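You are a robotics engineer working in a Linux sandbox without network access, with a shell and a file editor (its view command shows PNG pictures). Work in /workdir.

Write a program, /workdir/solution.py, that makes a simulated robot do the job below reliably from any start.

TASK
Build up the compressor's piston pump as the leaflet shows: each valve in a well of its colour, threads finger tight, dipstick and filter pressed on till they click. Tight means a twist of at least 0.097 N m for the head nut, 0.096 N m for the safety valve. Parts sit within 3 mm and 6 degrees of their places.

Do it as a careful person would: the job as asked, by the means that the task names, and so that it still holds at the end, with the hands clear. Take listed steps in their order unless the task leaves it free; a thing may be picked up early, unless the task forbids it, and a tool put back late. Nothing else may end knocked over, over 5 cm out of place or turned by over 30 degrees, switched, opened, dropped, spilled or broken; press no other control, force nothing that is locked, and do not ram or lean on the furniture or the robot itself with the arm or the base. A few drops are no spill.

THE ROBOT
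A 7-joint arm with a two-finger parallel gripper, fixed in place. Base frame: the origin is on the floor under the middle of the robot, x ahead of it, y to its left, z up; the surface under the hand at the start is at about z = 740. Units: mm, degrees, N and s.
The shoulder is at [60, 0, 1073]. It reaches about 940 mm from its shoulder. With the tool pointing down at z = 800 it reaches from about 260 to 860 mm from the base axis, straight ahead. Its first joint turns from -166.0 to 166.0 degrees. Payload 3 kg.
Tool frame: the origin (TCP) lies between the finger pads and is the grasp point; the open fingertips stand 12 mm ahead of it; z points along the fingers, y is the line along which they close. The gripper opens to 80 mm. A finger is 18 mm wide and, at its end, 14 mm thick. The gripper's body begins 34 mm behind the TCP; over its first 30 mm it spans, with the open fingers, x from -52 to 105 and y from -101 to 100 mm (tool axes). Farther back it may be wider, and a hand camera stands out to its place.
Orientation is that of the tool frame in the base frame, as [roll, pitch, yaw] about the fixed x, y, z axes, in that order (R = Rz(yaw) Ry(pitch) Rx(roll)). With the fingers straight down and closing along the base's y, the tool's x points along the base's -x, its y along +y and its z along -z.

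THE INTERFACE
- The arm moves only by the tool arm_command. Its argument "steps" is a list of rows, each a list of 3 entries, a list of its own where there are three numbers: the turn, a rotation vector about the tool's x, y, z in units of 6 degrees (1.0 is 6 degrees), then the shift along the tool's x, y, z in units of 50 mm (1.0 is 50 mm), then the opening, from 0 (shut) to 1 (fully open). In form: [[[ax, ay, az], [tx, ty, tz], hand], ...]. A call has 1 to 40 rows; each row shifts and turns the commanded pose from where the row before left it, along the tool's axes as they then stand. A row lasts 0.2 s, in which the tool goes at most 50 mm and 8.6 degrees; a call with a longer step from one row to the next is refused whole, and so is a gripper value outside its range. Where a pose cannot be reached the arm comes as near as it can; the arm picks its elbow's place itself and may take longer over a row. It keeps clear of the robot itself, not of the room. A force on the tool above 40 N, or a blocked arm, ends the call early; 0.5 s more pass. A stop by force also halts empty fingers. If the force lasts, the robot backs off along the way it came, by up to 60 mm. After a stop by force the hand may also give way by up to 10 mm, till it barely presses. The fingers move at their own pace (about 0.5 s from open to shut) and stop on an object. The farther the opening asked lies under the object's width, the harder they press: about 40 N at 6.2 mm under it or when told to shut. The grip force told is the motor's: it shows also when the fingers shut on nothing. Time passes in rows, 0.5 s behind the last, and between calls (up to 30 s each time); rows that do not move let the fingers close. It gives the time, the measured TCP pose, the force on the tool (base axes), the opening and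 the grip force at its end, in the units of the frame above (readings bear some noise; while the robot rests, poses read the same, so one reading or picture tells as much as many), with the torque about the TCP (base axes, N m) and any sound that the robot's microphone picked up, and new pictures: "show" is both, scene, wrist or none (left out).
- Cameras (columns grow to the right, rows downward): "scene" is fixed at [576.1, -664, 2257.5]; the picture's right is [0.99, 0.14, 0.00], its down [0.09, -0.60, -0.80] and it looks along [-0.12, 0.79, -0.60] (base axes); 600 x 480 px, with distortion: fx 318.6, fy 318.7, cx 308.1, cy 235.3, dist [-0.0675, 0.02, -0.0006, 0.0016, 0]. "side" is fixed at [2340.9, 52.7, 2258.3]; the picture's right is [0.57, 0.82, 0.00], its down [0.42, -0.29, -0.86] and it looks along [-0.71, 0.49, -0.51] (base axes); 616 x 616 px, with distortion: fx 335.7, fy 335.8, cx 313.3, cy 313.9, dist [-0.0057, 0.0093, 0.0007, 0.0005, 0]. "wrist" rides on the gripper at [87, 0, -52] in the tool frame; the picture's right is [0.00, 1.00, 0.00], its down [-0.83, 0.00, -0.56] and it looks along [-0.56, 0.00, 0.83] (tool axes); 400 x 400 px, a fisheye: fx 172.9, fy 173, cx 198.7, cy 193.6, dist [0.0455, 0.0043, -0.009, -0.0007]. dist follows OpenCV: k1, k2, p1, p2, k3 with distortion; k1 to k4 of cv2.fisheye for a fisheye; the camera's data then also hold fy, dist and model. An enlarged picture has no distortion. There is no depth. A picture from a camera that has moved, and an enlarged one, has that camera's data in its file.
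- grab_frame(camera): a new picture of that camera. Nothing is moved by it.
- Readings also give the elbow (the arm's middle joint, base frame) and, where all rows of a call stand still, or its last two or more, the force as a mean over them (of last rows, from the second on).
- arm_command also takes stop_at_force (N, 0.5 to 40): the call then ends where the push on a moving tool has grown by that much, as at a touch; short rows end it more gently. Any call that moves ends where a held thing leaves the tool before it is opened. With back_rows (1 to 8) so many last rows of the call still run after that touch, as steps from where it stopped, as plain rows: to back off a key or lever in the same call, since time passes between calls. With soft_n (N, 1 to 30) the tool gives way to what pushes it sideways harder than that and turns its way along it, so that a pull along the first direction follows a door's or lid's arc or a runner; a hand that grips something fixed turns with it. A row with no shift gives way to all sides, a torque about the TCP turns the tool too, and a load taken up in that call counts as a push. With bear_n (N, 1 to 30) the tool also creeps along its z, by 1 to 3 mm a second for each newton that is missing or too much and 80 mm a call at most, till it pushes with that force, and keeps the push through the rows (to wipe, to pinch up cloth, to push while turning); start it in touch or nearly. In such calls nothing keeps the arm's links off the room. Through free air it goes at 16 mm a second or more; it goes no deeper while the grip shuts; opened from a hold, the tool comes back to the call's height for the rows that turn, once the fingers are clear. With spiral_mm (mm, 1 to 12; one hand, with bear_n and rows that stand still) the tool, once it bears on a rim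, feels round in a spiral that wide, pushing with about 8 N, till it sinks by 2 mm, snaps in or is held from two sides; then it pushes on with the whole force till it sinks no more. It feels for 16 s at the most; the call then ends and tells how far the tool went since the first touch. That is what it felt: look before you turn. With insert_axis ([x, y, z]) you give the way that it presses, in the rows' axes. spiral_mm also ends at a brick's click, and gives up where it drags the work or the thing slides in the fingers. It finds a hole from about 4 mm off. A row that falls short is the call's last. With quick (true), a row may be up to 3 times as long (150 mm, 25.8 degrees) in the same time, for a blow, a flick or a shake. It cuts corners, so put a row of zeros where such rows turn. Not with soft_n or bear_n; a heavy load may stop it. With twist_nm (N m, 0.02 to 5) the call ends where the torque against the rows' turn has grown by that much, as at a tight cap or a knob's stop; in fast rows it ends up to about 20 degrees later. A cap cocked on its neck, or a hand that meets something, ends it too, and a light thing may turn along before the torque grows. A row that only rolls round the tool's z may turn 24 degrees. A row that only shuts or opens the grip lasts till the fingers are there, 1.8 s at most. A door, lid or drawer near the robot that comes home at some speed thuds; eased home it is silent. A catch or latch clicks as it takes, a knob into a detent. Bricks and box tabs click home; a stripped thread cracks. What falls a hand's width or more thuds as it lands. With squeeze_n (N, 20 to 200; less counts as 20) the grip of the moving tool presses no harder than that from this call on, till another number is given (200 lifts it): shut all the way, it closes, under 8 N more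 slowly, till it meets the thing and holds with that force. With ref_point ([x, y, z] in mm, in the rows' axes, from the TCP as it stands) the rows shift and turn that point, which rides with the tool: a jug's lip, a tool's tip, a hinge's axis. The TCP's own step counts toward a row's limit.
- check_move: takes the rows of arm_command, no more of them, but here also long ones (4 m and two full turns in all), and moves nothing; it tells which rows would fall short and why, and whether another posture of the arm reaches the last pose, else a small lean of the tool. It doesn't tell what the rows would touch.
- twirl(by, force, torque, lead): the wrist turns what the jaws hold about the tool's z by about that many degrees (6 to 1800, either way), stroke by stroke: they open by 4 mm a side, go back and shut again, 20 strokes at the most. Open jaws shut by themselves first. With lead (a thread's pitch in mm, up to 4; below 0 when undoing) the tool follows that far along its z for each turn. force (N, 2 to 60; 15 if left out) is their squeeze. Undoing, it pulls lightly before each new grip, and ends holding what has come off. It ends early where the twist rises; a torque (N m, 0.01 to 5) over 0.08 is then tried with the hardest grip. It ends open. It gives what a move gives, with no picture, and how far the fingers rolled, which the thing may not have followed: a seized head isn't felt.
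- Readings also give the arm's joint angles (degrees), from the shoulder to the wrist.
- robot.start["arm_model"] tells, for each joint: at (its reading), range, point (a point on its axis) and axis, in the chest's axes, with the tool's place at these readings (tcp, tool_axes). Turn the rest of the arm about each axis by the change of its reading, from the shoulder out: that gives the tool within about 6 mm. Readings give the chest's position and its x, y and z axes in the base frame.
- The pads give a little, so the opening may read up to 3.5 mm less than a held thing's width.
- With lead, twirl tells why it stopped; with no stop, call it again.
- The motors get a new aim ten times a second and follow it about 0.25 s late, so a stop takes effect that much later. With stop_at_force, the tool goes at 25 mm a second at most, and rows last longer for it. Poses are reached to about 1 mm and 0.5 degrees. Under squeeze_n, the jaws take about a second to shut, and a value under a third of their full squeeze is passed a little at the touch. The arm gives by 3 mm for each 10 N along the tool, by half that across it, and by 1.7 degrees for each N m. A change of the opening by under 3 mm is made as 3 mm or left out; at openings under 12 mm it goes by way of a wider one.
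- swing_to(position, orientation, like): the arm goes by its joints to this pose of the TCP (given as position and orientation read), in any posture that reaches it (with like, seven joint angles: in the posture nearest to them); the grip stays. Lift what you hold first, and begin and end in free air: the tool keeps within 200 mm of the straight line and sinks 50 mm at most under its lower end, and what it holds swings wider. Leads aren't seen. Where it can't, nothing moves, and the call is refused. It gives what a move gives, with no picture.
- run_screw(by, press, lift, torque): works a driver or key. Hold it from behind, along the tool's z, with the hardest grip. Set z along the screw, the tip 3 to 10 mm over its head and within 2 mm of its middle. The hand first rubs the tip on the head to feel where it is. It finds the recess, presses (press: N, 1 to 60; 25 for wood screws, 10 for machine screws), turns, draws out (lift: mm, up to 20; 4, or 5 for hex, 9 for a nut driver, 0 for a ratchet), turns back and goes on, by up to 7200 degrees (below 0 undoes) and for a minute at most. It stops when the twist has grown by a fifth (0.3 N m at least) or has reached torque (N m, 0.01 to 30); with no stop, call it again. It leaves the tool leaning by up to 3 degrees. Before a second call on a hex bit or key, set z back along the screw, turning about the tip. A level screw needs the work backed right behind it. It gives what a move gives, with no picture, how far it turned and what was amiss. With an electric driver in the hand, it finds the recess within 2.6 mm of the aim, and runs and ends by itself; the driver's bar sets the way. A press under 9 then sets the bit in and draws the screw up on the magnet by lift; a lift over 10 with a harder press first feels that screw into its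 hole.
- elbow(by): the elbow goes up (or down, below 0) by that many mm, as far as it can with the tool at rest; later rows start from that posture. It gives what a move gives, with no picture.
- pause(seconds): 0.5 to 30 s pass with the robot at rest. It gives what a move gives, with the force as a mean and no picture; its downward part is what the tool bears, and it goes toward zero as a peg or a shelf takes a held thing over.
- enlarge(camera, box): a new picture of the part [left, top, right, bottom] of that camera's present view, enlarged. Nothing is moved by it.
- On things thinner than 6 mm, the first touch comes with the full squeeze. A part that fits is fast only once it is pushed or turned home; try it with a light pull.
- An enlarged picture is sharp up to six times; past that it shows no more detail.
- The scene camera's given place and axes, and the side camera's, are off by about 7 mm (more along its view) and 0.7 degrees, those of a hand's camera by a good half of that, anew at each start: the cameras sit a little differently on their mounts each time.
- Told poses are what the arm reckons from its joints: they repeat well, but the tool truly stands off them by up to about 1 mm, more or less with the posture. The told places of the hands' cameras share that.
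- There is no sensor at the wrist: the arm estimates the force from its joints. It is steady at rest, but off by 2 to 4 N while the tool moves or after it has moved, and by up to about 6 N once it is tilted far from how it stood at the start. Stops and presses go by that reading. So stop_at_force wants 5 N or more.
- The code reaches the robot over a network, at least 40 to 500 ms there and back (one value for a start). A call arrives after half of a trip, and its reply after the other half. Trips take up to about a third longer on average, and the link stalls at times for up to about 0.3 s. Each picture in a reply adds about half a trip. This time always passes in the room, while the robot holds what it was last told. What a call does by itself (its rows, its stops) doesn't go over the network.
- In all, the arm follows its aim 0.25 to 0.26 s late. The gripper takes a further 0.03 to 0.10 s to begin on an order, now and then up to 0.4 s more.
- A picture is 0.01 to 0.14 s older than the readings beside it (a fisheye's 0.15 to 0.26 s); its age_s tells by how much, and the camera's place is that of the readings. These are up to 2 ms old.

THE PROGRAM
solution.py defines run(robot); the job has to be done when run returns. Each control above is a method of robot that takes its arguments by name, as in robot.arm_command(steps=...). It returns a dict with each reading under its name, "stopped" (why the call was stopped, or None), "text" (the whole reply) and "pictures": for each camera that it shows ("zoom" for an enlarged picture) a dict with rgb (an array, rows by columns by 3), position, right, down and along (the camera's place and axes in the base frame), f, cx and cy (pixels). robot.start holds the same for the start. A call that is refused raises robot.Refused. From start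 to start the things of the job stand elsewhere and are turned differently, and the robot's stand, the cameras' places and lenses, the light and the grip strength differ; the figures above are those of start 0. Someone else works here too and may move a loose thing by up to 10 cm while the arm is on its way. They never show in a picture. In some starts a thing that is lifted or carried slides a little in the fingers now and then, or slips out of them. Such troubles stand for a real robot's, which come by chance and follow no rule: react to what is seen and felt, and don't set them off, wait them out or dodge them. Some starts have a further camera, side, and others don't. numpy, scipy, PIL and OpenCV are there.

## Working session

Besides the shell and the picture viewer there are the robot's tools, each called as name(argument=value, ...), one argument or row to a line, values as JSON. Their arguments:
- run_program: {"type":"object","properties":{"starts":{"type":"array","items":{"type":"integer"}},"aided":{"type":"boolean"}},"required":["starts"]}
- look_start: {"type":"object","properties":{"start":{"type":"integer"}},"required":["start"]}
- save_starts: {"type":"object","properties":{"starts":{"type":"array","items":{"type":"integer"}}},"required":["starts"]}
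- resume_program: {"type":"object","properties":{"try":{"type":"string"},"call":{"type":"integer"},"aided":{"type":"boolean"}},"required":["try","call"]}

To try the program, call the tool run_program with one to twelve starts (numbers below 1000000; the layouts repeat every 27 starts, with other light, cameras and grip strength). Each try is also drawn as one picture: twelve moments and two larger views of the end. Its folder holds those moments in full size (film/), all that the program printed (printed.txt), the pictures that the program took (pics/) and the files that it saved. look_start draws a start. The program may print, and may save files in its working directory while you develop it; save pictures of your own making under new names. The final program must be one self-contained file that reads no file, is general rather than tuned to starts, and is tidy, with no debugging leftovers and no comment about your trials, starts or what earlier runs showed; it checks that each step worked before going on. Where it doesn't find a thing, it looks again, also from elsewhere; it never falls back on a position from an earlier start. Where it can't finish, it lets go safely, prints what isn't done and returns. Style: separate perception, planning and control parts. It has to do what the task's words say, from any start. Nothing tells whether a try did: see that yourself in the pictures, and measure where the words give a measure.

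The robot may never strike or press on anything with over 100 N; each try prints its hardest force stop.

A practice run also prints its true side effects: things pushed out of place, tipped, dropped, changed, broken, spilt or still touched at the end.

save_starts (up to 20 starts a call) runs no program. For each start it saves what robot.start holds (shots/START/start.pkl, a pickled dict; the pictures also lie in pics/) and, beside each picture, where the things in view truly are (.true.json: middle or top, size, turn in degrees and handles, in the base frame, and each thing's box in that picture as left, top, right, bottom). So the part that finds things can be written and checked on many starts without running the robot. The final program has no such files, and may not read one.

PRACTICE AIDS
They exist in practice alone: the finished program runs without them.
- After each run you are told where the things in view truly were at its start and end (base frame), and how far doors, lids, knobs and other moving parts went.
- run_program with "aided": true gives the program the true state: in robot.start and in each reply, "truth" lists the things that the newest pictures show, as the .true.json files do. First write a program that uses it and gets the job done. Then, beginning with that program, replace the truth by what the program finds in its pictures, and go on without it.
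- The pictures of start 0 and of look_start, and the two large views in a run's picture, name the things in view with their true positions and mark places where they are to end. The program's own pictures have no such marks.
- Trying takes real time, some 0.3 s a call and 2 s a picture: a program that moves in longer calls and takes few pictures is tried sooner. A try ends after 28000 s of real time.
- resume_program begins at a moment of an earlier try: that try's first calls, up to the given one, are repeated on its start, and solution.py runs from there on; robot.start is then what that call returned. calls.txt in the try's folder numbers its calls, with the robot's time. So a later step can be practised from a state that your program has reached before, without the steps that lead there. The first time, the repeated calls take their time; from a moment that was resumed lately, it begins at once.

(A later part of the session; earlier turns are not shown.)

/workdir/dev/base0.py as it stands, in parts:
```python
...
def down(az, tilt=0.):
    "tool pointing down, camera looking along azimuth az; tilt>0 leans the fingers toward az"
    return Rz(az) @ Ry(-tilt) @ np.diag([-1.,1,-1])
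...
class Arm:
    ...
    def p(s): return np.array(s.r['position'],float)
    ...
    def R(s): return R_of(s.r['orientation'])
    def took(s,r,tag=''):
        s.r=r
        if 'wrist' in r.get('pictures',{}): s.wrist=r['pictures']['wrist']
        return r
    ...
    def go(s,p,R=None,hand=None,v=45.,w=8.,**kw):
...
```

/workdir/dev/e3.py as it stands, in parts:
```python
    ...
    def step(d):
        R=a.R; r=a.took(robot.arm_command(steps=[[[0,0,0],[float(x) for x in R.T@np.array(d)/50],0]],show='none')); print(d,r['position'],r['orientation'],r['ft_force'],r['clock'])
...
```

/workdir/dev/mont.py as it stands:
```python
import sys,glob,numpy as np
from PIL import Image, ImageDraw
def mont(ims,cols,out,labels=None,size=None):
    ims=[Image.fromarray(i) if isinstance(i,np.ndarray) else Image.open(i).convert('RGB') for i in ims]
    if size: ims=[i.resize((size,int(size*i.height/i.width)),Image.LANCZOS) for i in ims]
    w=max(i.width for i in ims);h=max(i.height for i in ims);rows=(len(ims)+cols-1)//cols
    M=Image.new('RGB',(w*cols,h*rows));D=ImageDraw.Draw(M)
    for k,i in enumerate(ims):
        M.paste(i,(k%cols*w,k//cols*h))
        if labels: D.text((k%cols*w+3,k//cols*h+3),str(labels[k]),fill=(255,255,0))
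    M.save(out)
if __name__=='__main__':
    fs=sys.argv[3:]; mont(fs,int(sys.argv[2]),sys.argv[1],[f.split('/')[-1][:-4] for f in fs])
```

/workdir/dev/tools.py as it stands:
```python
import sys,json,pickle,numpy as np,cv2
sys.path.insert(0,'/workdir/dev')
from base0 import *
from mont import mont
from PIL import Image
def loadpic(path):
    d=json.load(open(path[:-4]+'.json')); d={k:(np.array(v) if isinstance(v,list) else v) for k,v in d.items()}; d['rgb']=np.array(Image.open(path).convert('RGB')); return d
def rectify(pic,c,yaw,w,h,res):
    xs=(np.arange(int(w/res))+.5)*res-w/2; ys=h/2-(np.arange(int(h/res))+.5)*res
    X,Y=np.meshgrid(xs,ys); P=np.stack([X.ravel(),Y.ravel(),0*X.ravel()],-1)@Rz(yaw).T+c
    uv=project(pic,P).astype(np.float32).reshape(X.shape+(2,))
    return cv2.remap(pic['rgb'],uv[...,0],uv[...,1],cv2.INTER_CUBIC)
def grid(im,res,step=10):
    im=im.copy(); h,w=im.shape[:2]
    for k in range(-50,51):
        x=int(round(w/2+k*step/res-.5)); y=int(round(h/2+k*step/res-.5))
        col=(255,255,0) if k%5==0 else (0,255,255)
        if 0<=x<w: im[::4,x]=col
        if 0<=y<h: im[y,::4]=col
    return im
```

View /workdir/view/a.png

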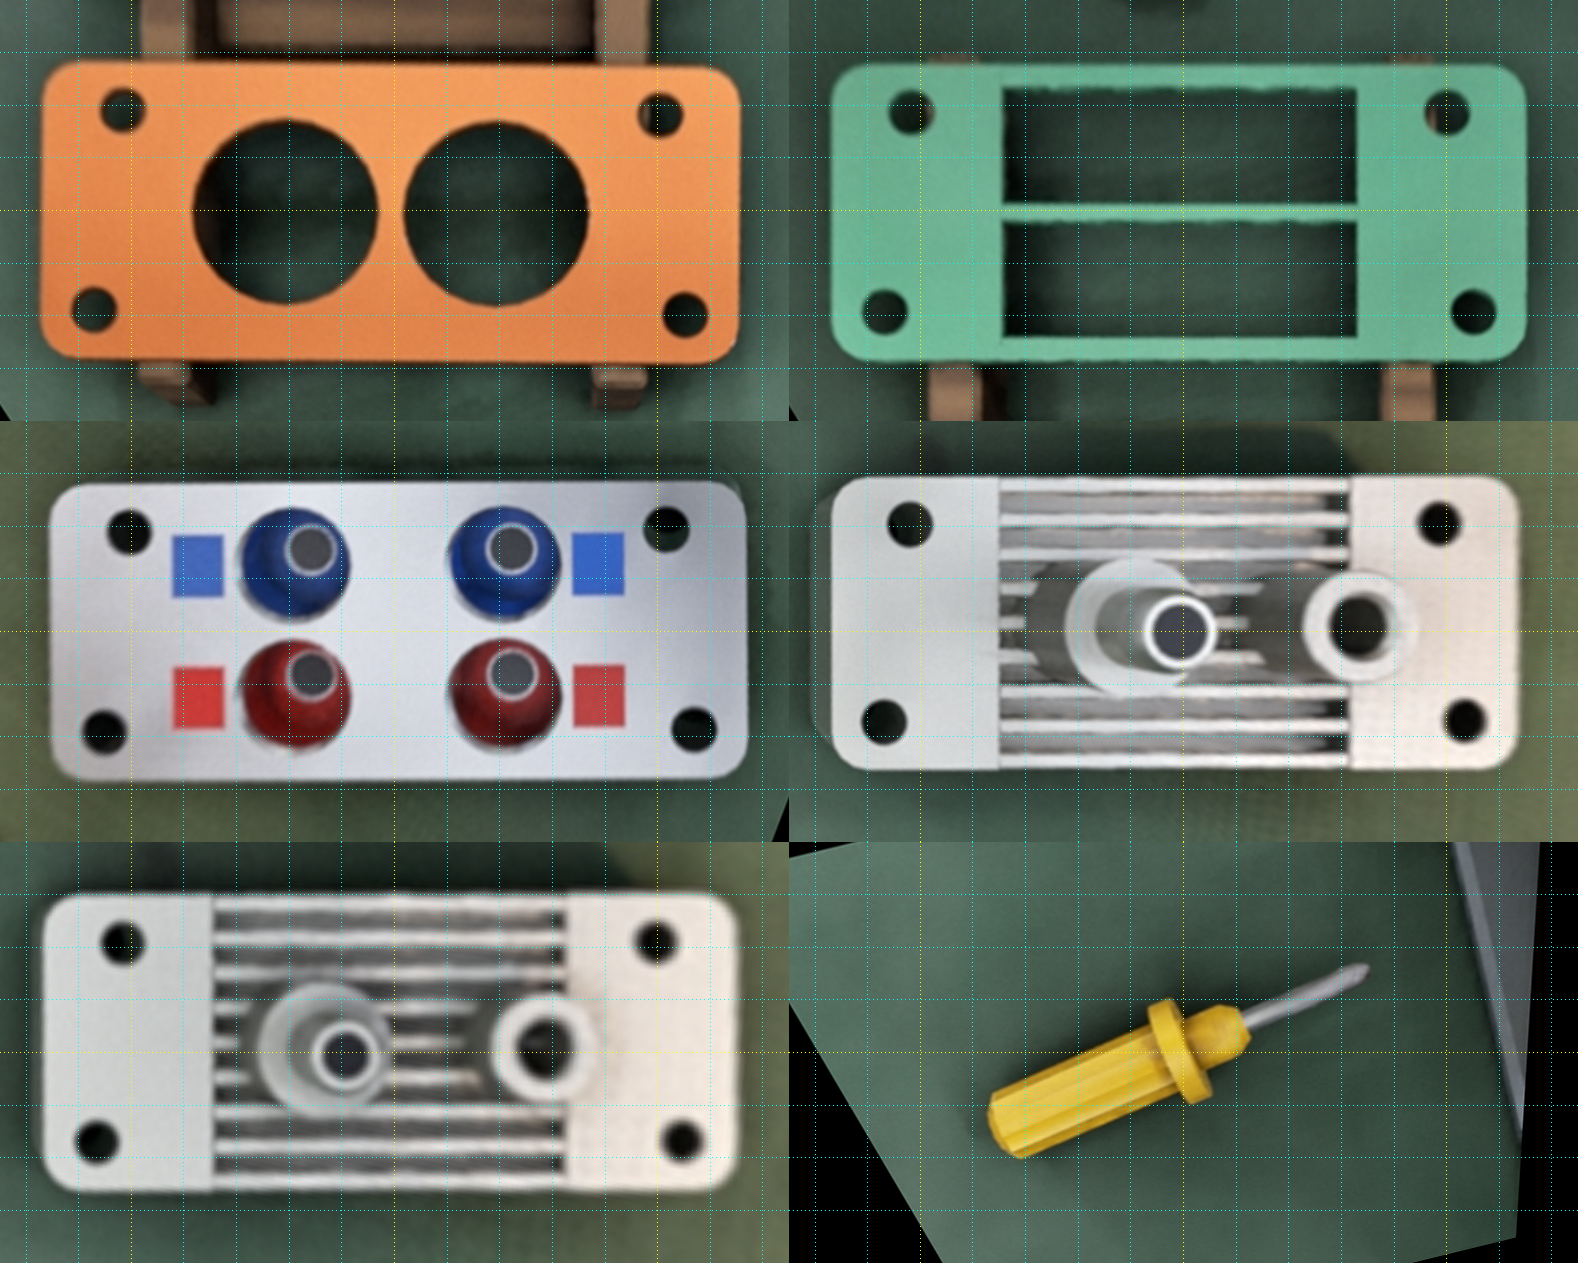

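```bash
df -h /workdir /tmp | cat; mkdir -p /workdir/src && cd /workdir/src && cat > a_geometry.py <<'EOF'
"""Builds up the compressor's piston pump as its leaflet shows.

The file has five parts: geometry, the models of the parts, perception, planning, control and
the job itself. Lengths are in mm, angles in degrees and forces in N.
"""
from dataclasses import dataclass, field

import cv2
import numpy as np
from scipy.spatial.transform import Rotation

# ======================================================================================
# Geometry
# ======================================================================================

X, Y, Z = np.eye(3)


def turn(vector):
    """The rotation matrix of a rotation vector in degrees."""
    return Rotation.from_rotvec(vector, degrees=True).as_matrix()


def turn_vector(matrix):
    return Rotation.from_matrix(matrix).as_rotvec(degrees=True)


def unit(vector):
    return vector / np.maximum(np.linalg.norm(vector, axis=-1, keepdims=True), 1e-9)


def heading(angle):
    """The level unit vector at this angle from the base's x."""
    return np.array([np.cos(np.radians(angle)), np.sin(np.radians(angle)), 0.0])


def bearing(vector):
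    return np.degrees(np.arctan2(vector[1], vector[0]))


def wrap(angle, period=360.0):
    return (angle + period / 2) % period - period / 2


def swing(start, end):
    """The shortest rotation vector that takes one unit vector to another."""
    normal = np.cross(start, end)
    return unit(normal) * np.degrees(np.arctan2(np.linalg.norm(normal), start @ end))


def fingers_down(azimuth):
    """The tool's axes with the fingers straight down and the hand camera facing that way."""
    return turn(azimuth * Z) @ np.diag([-1.0, 1.0, -1.0])


class Pose:
    """A rigid placement. With @ it places another pose, or points."""

    def __init__(self, position=(0, 0, 0), axes=None):
        self.p = np.array(position, float)
        self.R = np.eye(3) if axes is None else np.array(axes, float)

    @classmethod
    def level(cls, position, yaw):
        return cls(position, turn(yaw * Z))

    def __matmul__(self, other):
        if isinstance(other, Pose):
            return Pose(self.R @ other.p + self.p, self.R @ other.R)
        return np.asarray(other, float) @ self.R.T + self.p

    def inverse(self):
        return Pose(-self.R.T @ self.p, self.R.T)

    def shifted(self, offset):
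        """This pose moved along the axes that it is given in."""
        return Pose(self.p + offset, self.R)

    def nudged(self, step):
        """This pose moved along its own axes (step[:3]) and turned about them (step[3:])."""
        return self @ Pose(step[:3], turn(step[3:]))

    def angle_to(self, other):
        return np.linalg.norm(turn_vector(self.R.T @ other.R))

    @property
    def yaw(self):
        return bearing(self.R[:, 0])

    @property
    def tilt(self):
        return np.degrees(np.arccos(np.clip(self.R[2, 2], -1, 1)))
EOF
cd ../dev; cat > wrapper.py <<'EOF'


# ---------------- development wrapper (not part of the final program) ----------------
import pickle as _pickle, time as _time, traceback as _tb
class _Tap:
    def __init__(s, robot):
        s._r=robot; s.start=robot.start; s.Refused=robot.Refused; s.log=[]; s.n=0; s.npic=0
        s.log.append(dict(name='start',args={},reply=s._strip(robot.start)))
    def _strip(s,r):
        r=dict(r); r['pictures']={c:{k:v for k,v in p.items() if k!='rgb'} for c,p in r.get('pictures',{}).items()}; return r
    def __getattr__(s,name):
        f=getattr(s._r,name)
        def call(**kw):
            s.n+=1
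            try: r=f(**kw)
            except s.Refused as e:
                s.log.append(dict(name=name,args=kw,refused=str(e))); raise
            s.log.append(dict(name=name,args=kw,reply=s._strip(r))); return r
        return call
_run=run
TAP=None
def run(robot):
    global TAP
    TAP=_Tap(robot); t=_time.process_time()
    try: _run(TAP)
    finally:
        _pickle.dump(TAP.log,open('log.pkl','wb')); print('cpu %.0f s'%(_time.process_time()-t))
EOF
cat > e5.py <<'EOF'
SH=np.array([60,0,0.])
def run(robot):
    a=Arm(robot)
    def still(n=2): return a.took(robot.arm_command(steps=[[[0,0,0],[0,0,0],a.hand]]*n,show='none'))
    b=bearing(a.p-SH)
    a.go(SH+heading(b)*480+Z*1090,down(b)); 
    a.took(robot.elbow(by=150)); print(a.r['joint angles'])
    still(); robot.enlarge(camera='wrist',box=[105,170,295,360])
    a.hand=.3; still(4); robot.enlarge(camera='wrist',box=[150,220,250,320]); a.hand=1
    far=[-20,10,40,70,100]; near=[95,45,-5]
    if b>40: far=far[::-1]; near=near[::-1]
    def arc(b1,r,z,t):
        b0=bearing(a.p-SH)
        if abs(b1-b0)>45: a.go(SH+heading((b0+b1)/2)*max(r,420)+Z*z,down((b0+b1)/2,t))
        r=a.go(SH+heading(b1)*r+Z*z,down(b1,t)); still(1); print(b1,a.r['position'],a.r['joint angles'])
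        robot.enlarge(camera='wrist',box=[99,84,299,284])
    for b1 in far: arc(b1,650,1080,-14)
    for b1 in near: arc(b1,360,1070,-20)
    robot.grab_frame(camera='wrist')
EOF
cat base0.py ../src/a_geometry.py e5.py wrapper.py > ../solution.py
```

```text
Filesystem      Size  Used Avail Use% Mounted on
/dev/vda        252G  1.6G   80G   2% /
/dev/vda        252G  1.6G   80G   2% /
```

run_program(
  starts=[0,1,2,3,4,5,6,7,8],
  aided=true,
)

```text
start 0: the program ran to its end; ended at 38 s after 33 calls; force stops 0; side effects: none; picture: runs/009_start0/film.png
truly, at the start (base frame, mm): copper gasket middle [88.0, 481.0, 755.0], turned -46.0 degrees; valve plate middle [317.0, 739.0, 745.0], turned -150.0 degrees; delivery valve middle [257.0, 482.0, 747.0], turned -173.0 degrees; intake valve middle [302.0, 253.0, 747.0], turned 45.0 degrees; head gasket middle [157.0, 548.0, 755.0], turned -46.0 degrees; cylinder head middle [615.0, 148.0, 767.0], turned -135.0 degrees; pleated element middle [487.0, 229.0, 751.0], turned 71.0 degrees; pump dipstick middle [-29.0, 677.0, 750.0], turned 128.0 degrees; safety valve middle [117.0, 704.0, 793.0], turned -28.0 degrees; filter base middle [726.0, 67.0, 749.0], turned 106.0 degrees; filter cover middle [752.0, 304.0, 754.0], turned -50.0 degrees; gasket rest middle [122.0, 515.0, 747.0], turned -46.0 degrees; drilled block middle [131.0, 730.0, 760.0], turned -28.0 degrees
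truly, at the end (base frame, mm): copper gasket middle [88.0, 481.0, 755.0], turned -46.0 degrees; valve plate middle [317.0, 739.0, 745.0], turned -150.0 degrees; delivery valve middle [257.0, 482.0, 747.0], turned -173.0 degrees; delivery valve middle [758.0, 172.0, 747.0], turned 129.0 degrees; intake valve middle [566.0, 274.0, 747.0], turned -20.0 degrees; intake valve middle [302.0, 253.0, 747.0], turned 45.0 degrees; head gasket middle [157.0, 548.0, 755.0], turned -46.0 degrees; cylinder head middle [615.0, 148.0, 767.0], turned -135.0 degrees; pleated element middle [487.0, 229.0, 751.0], turned 71.0 degrees; head nut middle [330.0, 349.0, 745.0], turned 162.0 degrees; head nut middle [362.0, 249.0, 745.0], turned -137.0 degrees; head nut middle [509.0, 100.0, 745.0], turned 14.0 degrees; pump dipstick middle [-29.0, 677.0, 750.0], turned 128.0 degrees; safety valve middle [117.0, 704.0, 793.0], turned -28.0 degrees; filter base middle [726.0, 67.0, 749.0], turned 106.0 degrees; filter cover middle [752.0, 304.0, 754.0], turned -50.0 degrees
[81.0, -12.5, -1.2, 129.7, 0.0, 62.7, 0.0]
100 [-53.2, 639.5, 1079.6] [95.0, 28.5, 6.8, 75.3, -3.1, 90.7, 1.9]
70 [282.2, 611.6, 1080.0] [74.4, 28.5, -5.9, 75.2, 2.5, 90.5, -1.5]
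40 [558.9, 418.2, 1079.6] [53.6, 29.4, -18.7, 75.3, 8.3, 90.6, -4.8]
10 [700.8, 113.0, 1080.3] [31.5, 31.4, -29.8, 74.7, 13.2, 91.8, -7.7]
-20 [670.8, -222.7, 1080.2] [8.5, 33.9, -40.4, 74.8, 18.8, 92.7, -10.9]
-5 [418.4, -30.7, 1069.7] [31.2, -24.1, -32.9, 137.2, -10.2, 83.8, 10.9]
45 [314.8, 254.8, 1068.8] [56.3, -20.2, -10.4, 137.5, -2.9, 82.5, 3.1]
95 [29.4, 358.9, 1070.2] [81.2, -20.5, 12.6, 137.4, 3.5, 82.7, -3.8]
cpu 0 s

start 1: the program ran to its end; ended at 40 s after 33 calls; force stops 0; side effects: none; picture: runs/009_start1/film.png
truly, at the start (base frame, mm): copper gasket middle [161.0, 421.0, 755.0], turned -46.0 degrees; valve plate middle [422.0, 560.0, 745.0], turned 44.0 degrees; delivery valve middle [497.0, 506.0, 747.0], turned -76.0 degrees; delivery valve middle [654.0, -47.0, 747.0], turned 171.0 degrees; intake valve middle [379.0, 276.0, 747.0], turned 132.0 degrees; intake valve middle [844.0, 275.0, 747.0], turned 31.0 degrees; head gasket middle [229.0, 488.0, 755.0], turned -46.0 degrees; cylinder head middle [659.0, 43.0, 767.0], turned -44.0 degrees; pleated element middle [721.0, 118.0, 751.0], turned 21.0 degrees; pump dipstick middle [341.0, 584.0, 750.0], turned -59.0 degrees; safety valve middle [95.0, 548.0, 793.0], turned -63.0 degrees; filter base middle [467.0, 184.0, 749.0], turned 80.0 degrees; filter cover middle [662.0, 235.0, 754.0], turned 113.0 degrees; gasket rest middle [195.0, 455.0, 747.0], turned -46.0 degrees; drilled block middle [122.0, 562.0, 760.0], turned -63.0 degrees
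truly, at the end (base frame, mm): copper gasket middle [161.0, 421.0, 755.0], turned -46.0 degrees; valve plate middle [422.0, 560.0, 745.0], turned 44.0 degrees; delivery valve middle [497.0, 506.0, 747.0], turned -76.0 degrees; delivery valve middle [654.0, -47.0, 747.0], turned 171.0 degrees; intake valve middle [379.0, 276.0, 747.0], turned 132.0 degrees; intake valve middle [844.0, 275.0, 747.0], turned 31.0 degrees; head gasket middle [229.0, 488.0, 755.0], turned -46.0 degrees; cylinder head middle [659.0, 43.0, 767.0], turned -44.0 degrees; pleated element middle [721.0, 118.0, 751.0], turned 21.0 degrees; head nut middle [557.0, 182.0, 745.0], turned -176.0 degrees; head nut middle [418.0, 320.0, 745.0], turned -105.0 degrees; head nut middle [337.0, 498.0, 745.0], turned 144.0 degrees; pump dipstick middle [341.0, 584.0, 750.0], turned -59.0 degrees; safety valve middle [95.0, 548.0, 793.0], turned -63.0 degrees; filter base middle [467.0, 184.0, 749.0], turned 80.0 degrees; filter cover middle [662.0, 235.0, 754.0], turned 113.0 degrees
[68.8, -12.4, -2.7, 129.7, -0.5, 62.6, 0.5]
100 [-53.3, 639.3, 1079.9] [90.3, 28.7, 13.2, 75.5, -5.7, 90.6, 3.3]
70 [283.0, 610.5, 1079.6] [69.8, 28.0, 0.2, 75.8, -0.1, 90.0, 0.1]
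40 [557.7, 417.7, 1080.0] [49.6, 29.1, -13.0, 74.8, 5.4, 91.2, -3.1]
10 [700.6, 113.0, 1079.0] [28.2, 30.3, -25.0, 75.2, 11.0, 91.0, -6.6]
-20 [670.1, -222.3, 1078.9] [5.8, 32.6, -36.1, 75.1, 16.6, 92.2, -9.5]
-5 [418.8, -31.4, 1069.0] [25.6, -22.9, -27.9, 137.5, -8.5, 83.0, 9.0]
45 [313.8, 256.3, 1069.7] [51.1, -20.1, -5.4, 137.4, -1.4, 82.5, 1.9]
95 [29.9, 357.5, 1070.1] [75.7, -21.3, 17.5, 137.6, 5.0, 82.9, -5.5]
cpu 0 s

start 2: the program ran to its end; ended at 40 s after 33 calls; force stops 0; side effects: none; picture: runs/009_start2/film.png
truly, at the start (base frame, mm): copper gasket middle [223.0, 575.0, 755.0], turned -38.0 degrees; valve plate middle [371.0, 737.0, 745.0], turned -170.0 degrees; delivery valve middle [483.0, 334.0, 747.0], turned 142.0 degrees; intake valve middle [664.0, 322.0, 747.0], turned -16.0 degrees; intake valve middle [763.0, 190.0, 747.0], turned -151.0 degrees; head gasket middle [282.0, 650.0, 755.0], turned -38.0 degrees; cylinder head middle [793.0, 337.0, 767.0], turned 30.0 degrees; pleated element middle [679.0, 162.0, 751.0], turned 74.0 degrees; pump dipstick middle [403.0, 412.0, 750.0], turned -58.0 degrees; safety valve middle [149.0, 754.0, 793.0], turned -52.0 degrees; filter base middle [706.0, 425.0, 749.0], turned 143.0 degrees; filter cover middle [501.0, 216.0, 754.0], turned 163.0 degrees
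truly, at the end (base frame, mm): copper gasket middle [223.0, 575.0, 755.0], turned -38.0 degrees; valve plate middle [371.0, 737.0, 745.0], turned -170.0 degrees; delivery valve middle [483.0, 334.0, 747.0], turned 142.0 degrees; intake valve middle [664.0, 322.0, 747.0], turned -16.0 degrees; intake valve middle [763.0, 190.0, 747.0], turned -151.0 degrees; head gasket middle [282.0, 650.0, 755.0], turned -38.0 degrees; cylinder head middle [793.0, 337.0, 767.0], turned 30.0 degrees; pleated element middle [679.0, 162.0, 751.0], turned 74.0 degrees; head nut middle [357.0, 497.0, 745.0], turned 113.0 degrees; head nut middle [562.0, 155.0, 745.0], turned -84.0 degrees; head nut middle [209.0, 469.0, 745.0], turned 46.0 degrees; head nut middle [435.0, 303.0, 745.0], turned 20.0 degrees; pump dipstick middle [403.0, 412.0, 750.0], turned -58.0 degrees; safety valve middle [149.0, 754.0, 793.0], turned -52.0 degrees; filter base middle [706.0, 425.0, 749.0], turned 143.0 degrees; filter cover middle [501.0, 216.0, 754.0], turned 163.0 degrees
[52.3, -17.1, 42.4, 129.4, 12.5, 63.9, -9.9]
100 [-52.2, 640.3, 1080.1] [69.8, 34.6, 43.0, 74.9, -20.5, 92.8, 11.6]
70 [281.7, 610.0, 1078.6] [47.1, 31.5, 31.7, 75.3, -14.1, 91.6, 8.3]
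40 [558.3, 416.9, 1079.6] [25.7, 29.3, 19.4, 75.5, -8.4, 90.7, 5.0]
10 [698.8, 112.6, 1079.9] [5.1, 27.9, 6.6, 76.1, -2.7, 90.0, 1.6]
-20 [670.7, -222.0, 1080.7] [-15.1, 28.4, -6.5, 75.3, 2.5, 90.7, -1.4]
-5 [419.2, -31.3, 1070.0] [-8.6, -20.0, 3.3, 137.4, 1.0, 82.5, -0.8]
45 [315.5, 255.4, 1070.1] [17.0, -22.1, 25.5, 137.1, 7.6, 83.2, -7.7]
95 [28.5, 359.3, 1069.8] [44.2, -29.3, 45.6, 136.7, 15.8, 85.4, -17.1]
cpu 0 s

start 3: the program ran to its end; ended at 42 s after 33 calls; force stops 0; side effects: none; picture: runs/009_start3/film.png
truly, at the start (base frame, mm): copper gasket middle [150.0, 497.0, 755.0], turned -50.0 degrees; valve plate middle [290.0, 664.0, 745.0], turned 41.0 degrees; delivery valve middle [418.0, 129.0, 747.0], turned -24.0 degrees; delivery valve middle [565.0, 45.0, 747.0], turned -49.0 degrees; intake valve middle [802.0, 343.0, 747.0], turned 156.0 degrees; intake valve middle [664.0, 225.0, 747.0], turned -130.0 degrees; head gasket middle [223.0, 559.0, 755.0], turned -50.0 degrees; cylinder head middle [489.0, 228.0, 767.0], turned -88.0 degrees; pleated element middle [598.0, 434.0, 751.0], turned -77.0 degrees; head nut middle [268.0, 760.0, 745.0], turned 19.0 degrees; head nut middle [319.0, 215.0, 745.0], turned 137.0 degrees; head nut middle [258.0, 417.0, 745.0], turned -153.0 degrees; head nut middle [241.0, 308.0, 745.0], turned -89.0 degrees; pump dipstick middle [-3.0, 592.0, 750.0], turned -116.0 degrees; safety valve middle [105.0, 675.0, 793.0], turned -45.0 degrees; filter base middle [635.0, 11.0, 749.0], turned -158.0 degrees
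truly, at the end (base frame, mm): copper gasket middle [150.0, 497.0, 755.0], turned -50.0 degrees; valve plate middle [290.0, 664.0, 745.0], turned 41.0 degrees; delivery valve middle [418.0, 129.0, 747.0], turned -24.0 degrees; delivery valve middle [565.0, 45.0, 747.0], turned -49.0 degrees; intake valve middle [802.0, 343.0, 747.0], turned 156.0 degrees; intake valve middle [664.0, 225.0, 747.0], turned -130.0 degrees; head gasket middle [223.0, 559.0, 755.0], turned -50.0 degrees; cylinder head middle [489.0, 228.0, 767.0], turned -88.0 degrees; pleated element middle [598.0, 434.0, 751.0], turned -77.0 degrees; head nut middle [268.0, 760.0, 745.0], turned 19.0 degrees; head nut middle [319.0, 215.0, 745.0], turned 137.0 degrees; head nut middle [258.0, 417.0, 745.0], turned -153.0 degrees; head nut middle [241.0, 308.0, 745.0], turned -89.0 degrees; pump dipstick middle [-3.0, 592.0, 750.0], turned -116.0 degrees; safety valve middle [105.0, 675.0, 793.0], turned -45.0 degrees; filter base middle [635.0, 11.0, 749.0], turned -158.0 degrees
[3.1, -12.3, 0.3, 129.5, 0.1, 63.0, -0.1]
-20 [670.9, -222.6, 1080.2] [-11.6, 28.6, -11.4, 75.5, 5.0, 90.4, -3.1]
10 [701.6, 113.3, 1079.7] [8.8, 28.5, 1.6, 75.0, -0.7, 90.4, 0.5]
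40 [559.0, 417.9, 1080.1] [29.4, 29.1, 14.4, 74.9, -6.3, 90.9, 3.9]
70 [282.4, 610.2, 1081.6] [50.4, 30.4, 26.8, 75.2, -11.5, 91.3, 6.7]
100 [-53.0, 640.3, 1078.9] [73.3, 33.1, 37.6, 74.9, -17.5, 92.2, 10.1]
95 [29.5, 358.7, 1070.1] [57.3, -24.5, 34.3, 137.2, 10.5, 83.8, -11.4]
45 [315.2, 255.2, 1069.1] [32.7, -20.1, 11.2, 137.2, 3.4, 82.8, -3.4]
-5 [418.6, -31.9, 1070.3] [6.9, -20.4, -11.0, 137.4, -3.1, 82.7, 3.1]
cpu 0 s

start 4: the program ran to its end; ended at 35 s after 33 calls; force stops 0; side effects: none; picture: runs/009_start4/film.png
truly, at the start (base frame, mm): copper gasket middle [163.0, 572.0, 755.0], turned -54.0 degrees; valve plate middle [306.0, 417.0, 745.0], turned 133.0 degrees; delivery valve middle [649.0, 485.0, 747.0], turned -148.0 degrees; intake valve middle [447.0, 299.0, 747.0], turned 88.0 degrees; head gasket middle [240.0, 628.0, 755.0], turned -54.0 degrees; cylinder head middle [775.0, 307.0, 767.0], turned 141.0 degrees; pleated element middle [543.0, 321.0, 751.0], turned -136.0 degrees; head nut middle [496.0, 722.0, 745.0], turned -10.0 degrees; head nut middle [417.0, 445.0, 745.0], turned -112.0 degrees; pump dipstick middle [444.0, 693.0, 750.0], turned -146.0 degrees; safety valve middle [245.0, 780.0, 793.0], turned -29.0 degrees; filter base middle [698.0, 433.0, 749.0], turned -168.0 degrees; filter cover middle [690.0, 39.0, 754.0], turned -147.0 degrees
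truly, at the end (base frame, mm): copper gasket middle [163.0, 572.0, 755.0], turned -54.0 degrees; valve plate middle [306.0, 417.0, 745.0], turned 133.0 degrees; delivery valve middle [649.0, 485.0, 747.0], turned -148.0 degrees; delivery valve middle [640.0, 254.0, 747.0], turned 115.0 degrees; intake valve middle [447.0, 299.0, 747.0], turned 88.0 degrees; head gasket middle [240.0, 628.0, 755.0], turned -54.0 degrees; cylinder head middle [775.0, 307.0, 767.0], turned 141.0 degrees; pleated element middle [543.0, 321.0, 751.0], turned -136.0 degrees; head nut middle [417.0, 445.0, 745.0], turned -112.0 degrees; head nut middle [620.0, 154.0, 745.0], turned 137.0 degrees; head nut middle [404.0, 341.0, 745.0], turned 166.0 degrees; pump dipstick middle [444.0, 693.0, 750.0], turned -146.0 degrees; safety valve middle [245.0, 780.0, 793.0], turned -29.0 degrees; filter base middle [698.0, 433.0, 749.0], turned -168.0 degrees; filter cover middle [690.0, 39.0, 754.0], turned -147.0 degrees
[21.9, -12.5, 0.3, 129.8, 0.1, 62.5, 0.0]
-20 [670.5, -222.5, 1080.1] [-5.4, 29.5, -19.8, 75.2, 8.4, 91.0, -5.0]
10 [700.4, 112.9, 1080.7] [14.4, 28.5, -6.0, 75.0, 2.8, 90.7, -1.6]
40 [558.0, 417.8, 1079.2] [36.7, 28.2, 4.5, 75.7, -2.1, 90.1, 1.4]
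70 [281.7, 610.2, 1079.9] [56.6, 29.0, 18.2, 75.7, -7.8, 90.5, 4.4]
100 [-53.0, 640.0, 1079.3] [77.8, 31.4, 30.8, 75.1, -14.0, 91.6, 8.0]
95 [28.6, 358.5, 1070.7] [67.8, -22.3, 25.0, 137.3, 7.3, 83.2, -7.8]
45 [314.3, 254.3, 1070.4] [40.9, -20.2, 3.8, 137.5, 1.0, 82.6, -1.2]
-5 [419.4, -32.4, 1070.1] [17.2, -21.1, -20.5, 137.0, -6.0, 83.2, 6.1]
cpu 0 s

start 5: the program ran to its end; ended at 39 s after 33 calls; force stops 0; side effects: none; picture: runs/009_start5/film.png
truly, at the start (base frame, mm): copper gasket middle [295.0, 338.0, 755.0], turned -43.0 degrees; valve plate middle [401.0, 687.0, 745.0], turned -25.0 degrees; delivery valve middle [423.0, 190.0, 747.0], turned 133.0 degrees; intake valve middle [555.0, 67.0, 747.0], turned 155.0 degrees; intake valve middle [671.0, -119.0, 747.0], turned 62.0 degrees; head gasket middle [361.0, 408.0, 755.0], turned -43.0 degrees; cylinder head middle [774.0, 139.0, 767.0], turned 19.0 degrees; pleated element middle [711.0, -28.0, 751.0], turned 166.0 degrees; head nut middle [422.0, 253.0, 745.0], turned 10.0 degrees; head nut middle [368.0, 517.0, 745.0], turned -154.0 degrees; head nut middle [476.0, 211.0, 745.0], turned -69.0 degrees; pump dipstick middle [437.0, 555.0, 750.0], turned 104.0 degrees; safety valve middle [142.0, 461.0, 793.0], turned -74.0 degrees; filter base middle [678.0, 374.0, 749.0], turned -153.0 degrees; filter cover middle [791.0, -120.0, 754.0], turned -96.0 degrees
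truly, at the end (base frame, mm): copper gasket middle [295.0, 338.0, 755.0], turned -43.0 degrees; valve plate middle [401.0, 687.0, 745.0], turned -25.0 degrees; delivery valve middle [423.0, 190.0, 747.0], turned 133.0 degrees; intake valve middle [555.0, 67.0, 747.0], turned 155.0 degrees; intake valve middle [671.0, -119.0, 747.0], turned 62.0 degrees; head gasket middle [361.0, 408.0, 755.0], turned -43.0 degrees; cylinder head middle [774.0, 139.0, 767.0], turned 19.0 degrees; pleated element middle [711.0, -28.0, 751.0], turned 166.0 degrees; head nut middle [422.0, 253.0, 745.0], turned 10.0 degrees; head nut middle [368.0, 517.0, 745.0], turned -154.0 degrees; head nut middle [476.0, 211.0, 745.0], turned -69.0 degrees; head nut middle [587.0, 38.0, 745.0], turned 9.0 degrees; pump dipstick middle [437.0, 555.0, 750.0], turned 104.0 degrees; safety valve middle [142.0, 461.0, 793.0], turned -74.0 degrees; filter base middle [678.0, 374.0, 749.0], turned -153.0 degrees; filter cover middle [791.0, -120.0, 754.0], turned -96.0 degrees
[-13.5, -12.3, -0.5, 129.5, -0.2, 62.9, 0.1]
-20 [670.5, -222.5, 1079.9] [-17.1, 28.0, -3.9, 75.8, 1.6, 90.0, -1.0]
10 [700.3, 113.2, 1080.4] [3.8, 28.6, 8.5, 75.1, -3.6, 90.7, 2.1]
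40 [558.1, 417.9, 1079.7] [25.0, 29.6, 20.5, 75.3, -8.9, 90.8, 5.4]
70 [281.4, 610.3, 1080.3] [47.0, 31.5, 31.9, 75.1, -14.3, 91.9, 8.3]
100 [-52.9, 638.3, 1078.8] [69.5, 34.3, 43.3, 75.7, -20.7, 92.4, 12.0]
95 [29.8, 359.3, 1070.7] [51.3, -26.2, 39.3, 136.8, 12.9, 84.6, -13.9]
45 [314.9, 253.4, 1069.7] [25.1, -21.4, 18.1, 137.7, 5.2, 82.6, -5.8]
-5 [418.1, -30.7, 1069.6] [0.0, -20.2, -4.6, 137.6, -1.1, 82.5, 1.3]
cpu 0 s

start 6: the program ran to its end; ended at 33 s after 33 calls; force stops 0; side effects: none; picture: runs/009_start6/film.png
truly, at the start (base frame, mm): copper gasket middle [163.0, 626.0, 755.0], turned -32.0 degrees; valve plate middle [23.0, 731.0, 745.0], turned 118.0 degrees; delivery valve middle [428.0, 383.0, 747.0], turned 125.0 degrees; delivery valve middle [758.0, 283.0, 747.0], turned -27.0 degrees; intake valve middle [567.0, 452.0, 747.0], turned 119.0 degrees; intake valve middle [468.0, 335.0, 747.0], turned -81.0 degrees; head gasket middle [213.0, 708.0, 755.0], turned -32.0 degrees; cylinder head middle [753.0, 385.0, 767.0], turned -119.0 degrees; pleated element middle [578.0, 588.0, 751.0], turned 116.0 degrees; head nut middle [258.0, 464.0, 745.0], turned 108.0 degrees; head nut middle [268.0, 594.0, 745.0], turned -164.0 degrees; head nut middle [496.0, 278.0, 745.0], turned -5.0 degrees; pump dipstick middle [341.0, 775.0, 750.0], turned 152.0 degrees; safety valve middle [265.0, 794.0, 793.0], turned -14.0 degrees; filter base middle [602.0, 144.0, 749.0], turned -72.0 degrees; filter cover middle [555.0, 300.0, 754.0], turned 36.0 degrees
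truly, at the end (base frame, mm): copper gasket middle [163.0, 626.0, 755.0], turned -32.0 degrees; valve plate middle [23.0, 731.0, 745.0], turned 118.0 degrees; delivery valve middle [428.0, 383.0, 747.0], turned 125.0 degrees; delivery valve middle [758.0, 283.0, 747.0], turned -27.0 degrees; intake valve middle [567.0, 452.0, 747.0], turned 119.0 degrees; intake valve middle [468.0, 335.0, 747.0], turned -81.0 degrees; head gasket middle [213.0, 708.0, 755.0], turned -32.0 degrees; cylinder head middle [753.0, 385.0, 767.0], turned -119.0 degrees; pleated element middle [578.0, 588.0, 751.0], turned 116.0 degrees; head nut middle [258.0, 464.0, 745.0], turned 108.0 degrees; head nut middle [268.0, 594.0, 745.0], turned -164.0 degrees; head nut middle [496.0, 278.0, 745.0], turned -5.0 degrees; pump dipstick middle [341.0, 775.0, 750.0], turned 152.0 degrees; safety valve middle [265.0, 794.0, 793.0], turned -14.0 degrees; filter base middle [602.0, 144.0, 749.0], turned -72.0 degrees; filter cover middle [555.0, 300.0, 754.0], turned 36.0 degrees
[1.0, -12.4, 0.3, 129.6, 0.1, 62.7, 0.2]
-20 [671.4, -221.4, 1079.4] [-12.2, 28.7, -10.5, 75.3, 4.4, 90.5, -2.8]
10 [700.1, 112.1, 1079.6] [8.2, 28.4, 2.4, 75.2, -1.1, 90.5, 0.9]
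40 [556.7, 417.1, 1080.9] [28.8, 28.6, 15.3, 75.8, -6.7, 90.5, 3.6]
70 [282.8, 612.0, 1081.1] [50.3, 30.8, 27.4, 74.8, -12.4, 91.4, 7.2]
100 [-53.0, 639.9, 1081.5] [72.8, 33.1, 38.2, 74.8, -17.6, 92.5, 10.5]
95 [29.9, 358.8, 1070.2] [56.7, -24.8, 34.6, 137.2, 11.0, 83.8, -12.2]
45 [315.3, 254.4, 1071.4] [30.2, -20.5, 13.6, 137.1, 3.5, 83.0, -3.5]
-5 [419.1, -31.7, 1069.5] [7.0, -20.3, -11.2, 137.3, -2.9, 82.7, 2.8]
cpu 0 s

start 7: the program ran to its end; ended at 46 s after 33 calls; force stops 0; side effects: none; picture: runs/009_start7/film.png
truly, at the start (base frame, mm): copper gasket middle [106.0, 400.0, 755.0], turned -37.0 degrees; valve plate middle [286.0, 560.0, 745.0], turned -47.0 degrees; delivery valve middle [459.0, 186.0, 747.0], turned 130.0 degrees; delivery valve middle [582.0, 119.0, 747.0], turned -2.0 degrees; intake valve middle [383.0, 240.0, 747.0], turned 128.0 degrees; intake valve middle [653.0, -47.0, 747.0], turned 25.0 degrees; head gasket middle [164.0, 477.0, 755.0], turned -37.0 degrees; cylinder head middle [729.0, 196.0, 767.0], turned -173.0 degrees; pleated element middle [329.0, 216.0, 751.0], turned -53.0 degrees; head nut middle [282.0, 445.0, 745.0], turned 40.0 degrees; head nut middle [444.0, 573.0, 745.0], turned 78.0 degrees; head nut middle [298.0, 258.0, 745.0], turned 64.0 degrees; head nut middle [596.0, 171.0, 745.0], turned -170.0 degrees; pump dipstick middle [70.0, 642.0, 750.0], turned 50.0 degrees; safety valve middle [163.0, 658.0, 793.0], turned -54.0 degrees; filter base middle [600.0, 285.0, 749.0], turned 41.0 degrees
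truly, at the end (base frame, mm): copper gasket middle [106.0, 400.0, 755.0], turned -37.0 degrees; valve plate middle [286.0, 560.0, 745.0], turned -47.0 degrees; delivery valve middle [459.0, 186.0, 747.0], turned 130.0 degrees; delivery valve middle [582.0, 119.0, 747.0], turned -2.0 degrees; intake valve middle [383.0, 240.0, 747.0], turned 128.0 degrees; intake valve middle [653.0, -47.0, 747.0], turned 25.0 degrees; head gasket middle [164.0, 477.0, 755.0], turned -37.0 degrees; cylinder head middle [729.0, 196.0, 767.0], turned -173.0 degrees; pleated element middle [329.0, 216.0, 751.0], turned -53.0 degrees; head nut middle [282.0, 445.0, 745.0], turned 40.0 degrees; head nut middle [444.0, 573.0, 745.0], turned 78.0 degrees; head nut middle [298.0, 258.0, 745.0], turned 64.0 degrees; head nut middle [596.0, 171.0, 745.0], turned -170.0 degrees; pump dipstick middle [70.0, 642.0, 750.0], turned 50.0 degrees; safety valve middle [163.0, 658.0, 793.0], turned -54.0 degrees; filter base middle [600.0, 285.0, 749.0], turned 41.0 degrees
[81.7, -12.3, -4.3, 129.5, -1.0, 62.9, 0.6]
100 [-53.3, 639.3, 1078.9] [95.9, 28.1, 5.6, 76.0, -2.5, 90.0, 1.6]
70 [282.7, 611.5, 1079.9] [74.8, 28.5, -6.5, 75.1, 2.9, 90.5, -1.5]
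40 [558.3, 418.8, 1080.2] [53.8, 29.6, -18.8, 74.9, 8.2, 90.9, -5.1]
10 [699.8, 112.4, 1081.3] [33.4, 31.8, -32.7, 74.9, 14.8, 92.1, -8.3]
-20 [670.6, -222.2, 1081.2] [9.4, 34.0, -41.6, 75.0, 19.5, 92.6, -11.5]
-5 [419.7, -30.7, 1069.7] [33.8, -24.6, -35.1, 137.1, -11.2, 83.8, 12.0]
45 [314.5, 255.9, 1070.0] [58.7, -20.4, -12.5, 137.3, -3.4, 82.6, 3.7]
95 [29.2, 358.4, 1069.9] [83.3, -20.8, 10.7, 137.8, 3.1, 82.3, -3.3]
cpu 0 s

start 8: the program ran to its end; ended at 35 s after 33 calls; force stops 0; side effects: none; picture: runs/009_start8/film.png
truly, at the start (base frame, mm): copper gasket middle [-6.0, 560.0, 755.0], turned -45.0 degrees; valve plate middle [160.0, 735.0, 745.0], turned -102.0 degrees; delivery valve middle [141.0, 499.0, 747.0], turned -22.0 degrees; delivery valve middle [446.0, 203.0, 747.0], turned 5.0 degrees; intake valve middle [471.0, 310.0, 747.0], turned 37.0 degrees; intake valve middle [499.0, 164.0, 747.0], turned 108.0 degrees; head gasket middle [62.0, 628.0, 755.0], turned -45.0 degrees; cylinder head middle [603.0, 388.0, 767.0], turned -37.0 degrees; pleated element middle [168.0, 374.0, 751.0], turned 103.0 degrees; pump dipstick middle [170.0, 590.0, 750.0], turned -174.0 degrees; safety valve middle [-8.0, 716.0, 793.0], turned -44.0 degrees; filter base middle [455.0, 419.0, 749.0], turned 15.0 degrees; filter cover middle [394.0, 251.0, 754.0], turned 155.0 degrees; gasket rest middle [28.0, 594.0, 747.0], turned -45.0 degrees
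truly, at the end (base frame, mm): copper gasket middle [-6.0, 560.0, 755.0], turned -45.0 degrees; valve plate middle [160.0, 735.0, 745.0], turned -102.0 degrees; delivery valve middle [141.0, 499.0, 747.0], turned -22.0 degrees; delivery valve middle [446.0, 203.0, 747.0], turned 5.0 degrees; intake valve middle [471.0, 310.0, 747.0], turned 37.0 degrees; intake valve middle [499.0, 164.0, 747.0], turned 108.0 degrees; head gasket middle [62.0, 628.0, 755.0], turned -45.0 degrees; cylinder head middle [603.0, 388.0, 767.0], turned -37.0 degrees; pleated element middle [168.0, 374.0, 751.0], turned 103.0 degrees; head nut middle [286.0, 303.0, 745.0], turned 62.0 degrees; head nut middle [364.0, 318.0, 745.0], turned -26.0 degrees; head nut middle [308.0, 201.0, 745.0], turned -56.0 degrees; head nut middle [308.0, 631.0, 745.0], turned -125.0 degrees; pump dipstick middle [170.0, 590.0, 750.0], turned -174.0 degrees; safety valve middle [-8.0, 716.0, 793.0], turned -44.0 degrees; filter base middle [455.0, 419.0, 749.0], turned 15.0 degrees
[70.1, -13.8, 26.0, 129.5, 6.6, 63.1, -5.1]
100 [-53.3, 639.5, 1080.0] [80.1, 30.4, 27.3, 75.6, -12.1, 91.0, 7.0]
70 [282.1, 611.5, 1079.4] [58.0, 29.2, 16.3, 75.2, -7.1, 90.7, 4.0]
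40 [557.8, 417.2, 1079.9] [36.5, 28.3, 4.6, 75.4, -2.0, 90.5, 1.1]
10 [699.2, 112.7, 1080.5] [17.2, 28.3, -9.8, 75.6, 4.1, 90.5, -2.3]
-20 [670.6, -221.8, 1080.7] [-4.7, 29.6, -20.8, 75.2, 9.0, 91.1, -5.3]
-5 [419.2, -31.0, 1068.6] [11.1, -20.7, -14.7, 137.6, -4.3, 82.4, 4.7]
45 [314.4, 255.4, 1070.1] [34.8, -20.1, 9.6, 137.2, 2.5, 82.9, -2.7]
95 [27.6, 359.4, 1069.7] [61.4, -23.2, 31.0, 137.0, 9.0, 83.7, -9.3]
cpu 0 s
```

```bash
cd /workdir/dev; cat >> tools.py <<'EOF'
import glob,os
def loadrun(d):
    "log entries with rgb put back"
    log=pickle.load(open(d+'/log.pkl','rb')); k=-1
    for e in log:
        if 'reply' in e and e['reply'].get('pictures'):
            k+=1
            for c,p in e['reply']['pictures'].items():
                f=f'{d}/pics/{k:03d}_{c}.png'
                p['rgb']=np.array(Image.open(f).convert('RGB'))
    return log
EOF
python3 -c "
from tools import *
o=[]
for s in (3,5):
  L=loadrun(f'../runs/009_start{s}'); Z=[e['reply']['pictures']['zoom'] for e in L if e['name']=='enlarge']
  o+=[z['rgb'] for z in Z[:1]+Z[2:]][:8]
print([z['f'] for z in Z])
mont(o,4,'../view/a.png')
"
```

```text
Traceback (most recent call last):
  File "<string>", line 5, in <module>
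    L=loadrun(f'../runs/009_start{s}'); Z=[e['reply']['pictures']['zoom'] for e in L if e['name']=='enlarge']
  File "/workdir/dev/tools.py", line 30, in loadrun
    p['rgb']=np.array(Image.open(f).convert('RGB'))
                      ~~~~~~~~~~^^^
    fp = builtins.open(filename, "rb")
FileNotFoundError: [Errno 2] No such file or directory: '../runs/009_start3/pics/001_zoom.png'
```

View /workdir/view/a.png

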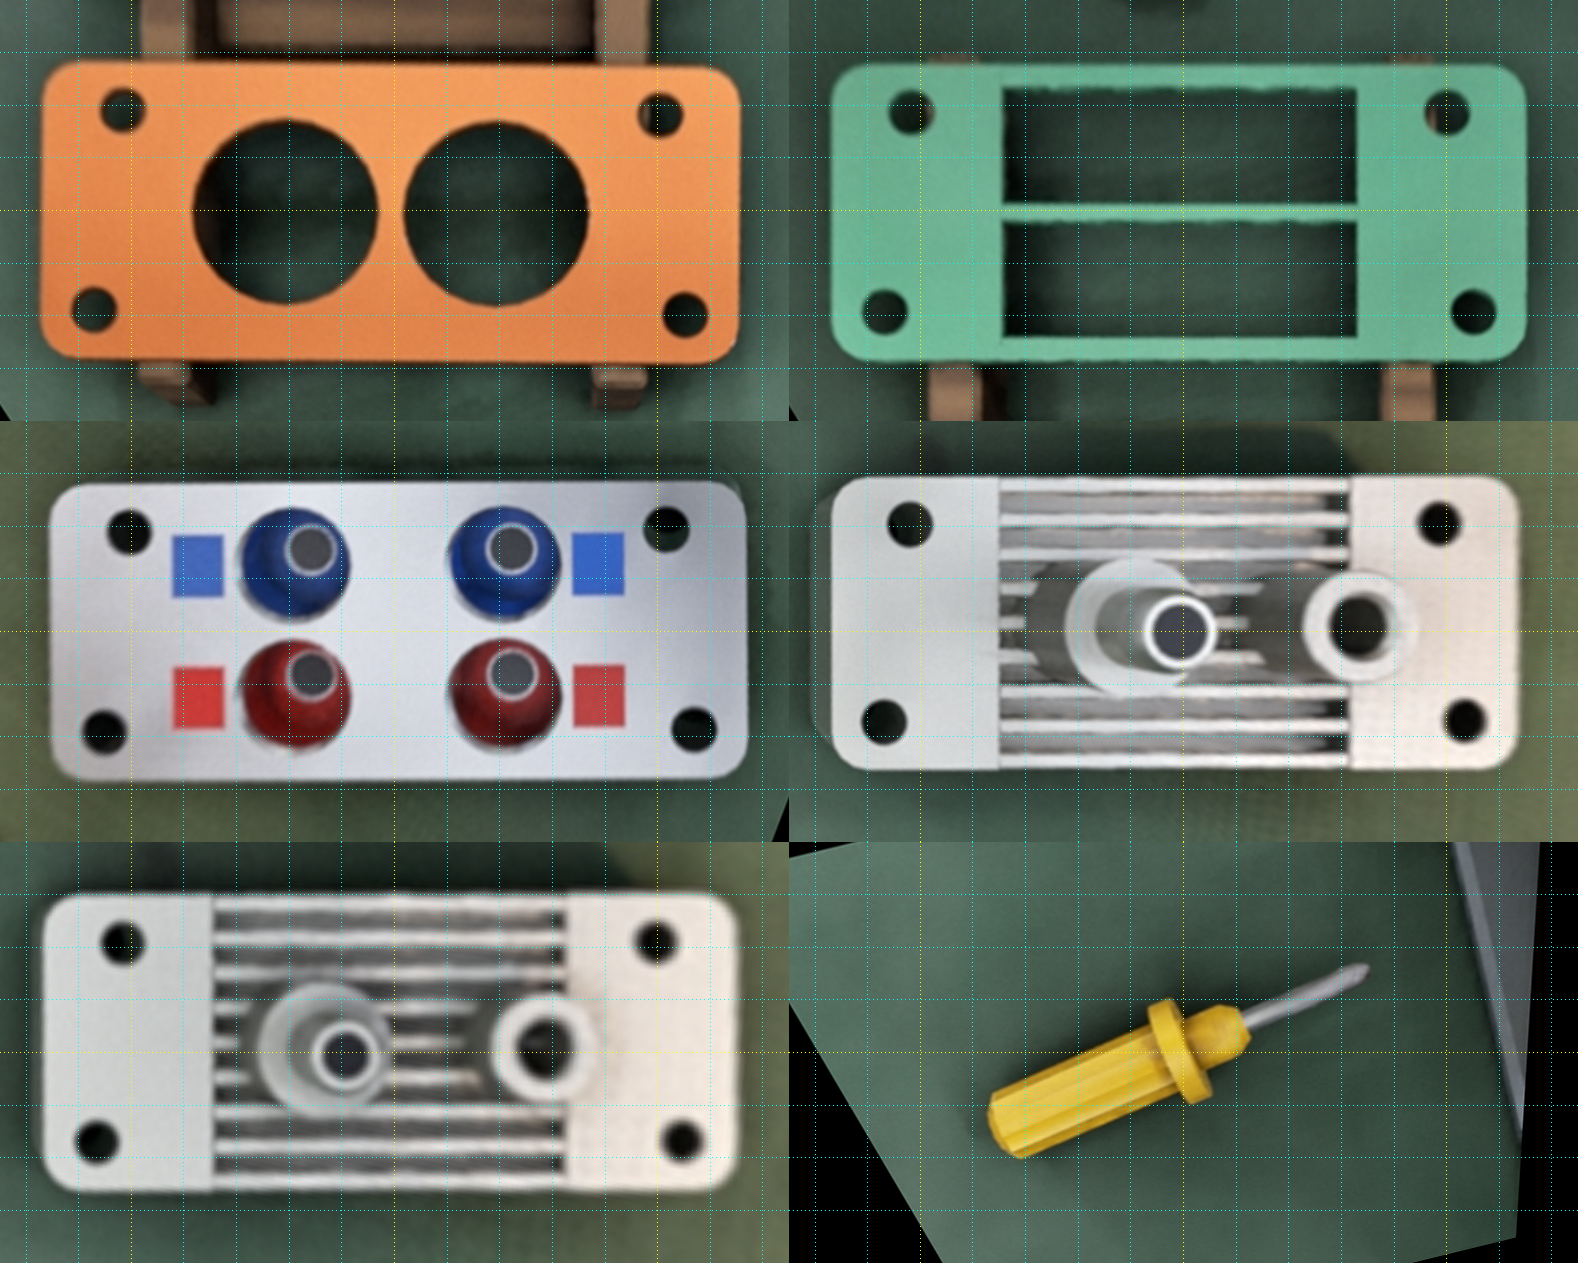

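```bash
cd /workdir/dev; ls ../runs/009_start3/pics | tr '\n' ' '; python3 -c "
import pickle
L=pickle.load(open('../runs/009_start3/log.pkl','rb'))
print([(i,e['name'],list(e['reply']['pictures'])) for i,e in enumerate(L) if e['reply']['pictures']])"
```

```text
000_scene.json 000_scene.png 000_side.json 000_side.png 000_wrist.json 000_wrist.png 004_zoom.json 004_zoom.png 007_zoom.json 007_zoom.png 010_zoom.json 010_zoom.png 014_zoom.json 014_zoom.png 018_zoom.json 018_zoom.png 021_zoom.json 021_zoom.png 025_zoom.json 025_zoom.png 028_zoom.json 028_zoom.png 033_zoom.json 033_zoom.png 038_zoom.json 038_zoom.png 039_wrist.json 039_wrist.png [(0, 'start', ['scene', 'wrist', 'side']), (4, 'enlarge', ['zoom']), (6, 'enlarge', ['zoom']), (9, 'enlarge', ['zoom']), (12, 'enlarge', ['zoom']), (15, 'enlarge', ['zoom']), (18, 'enlarge', ['zoom']), (21, 'enlarge', ['zoom']), (24, 'enlarge', ['zoom']), (28, 'enlarge', ['zoom']), (32, 'enlarge', ['zoom']), (33, 'grab_frame', ['wrist'])]
```

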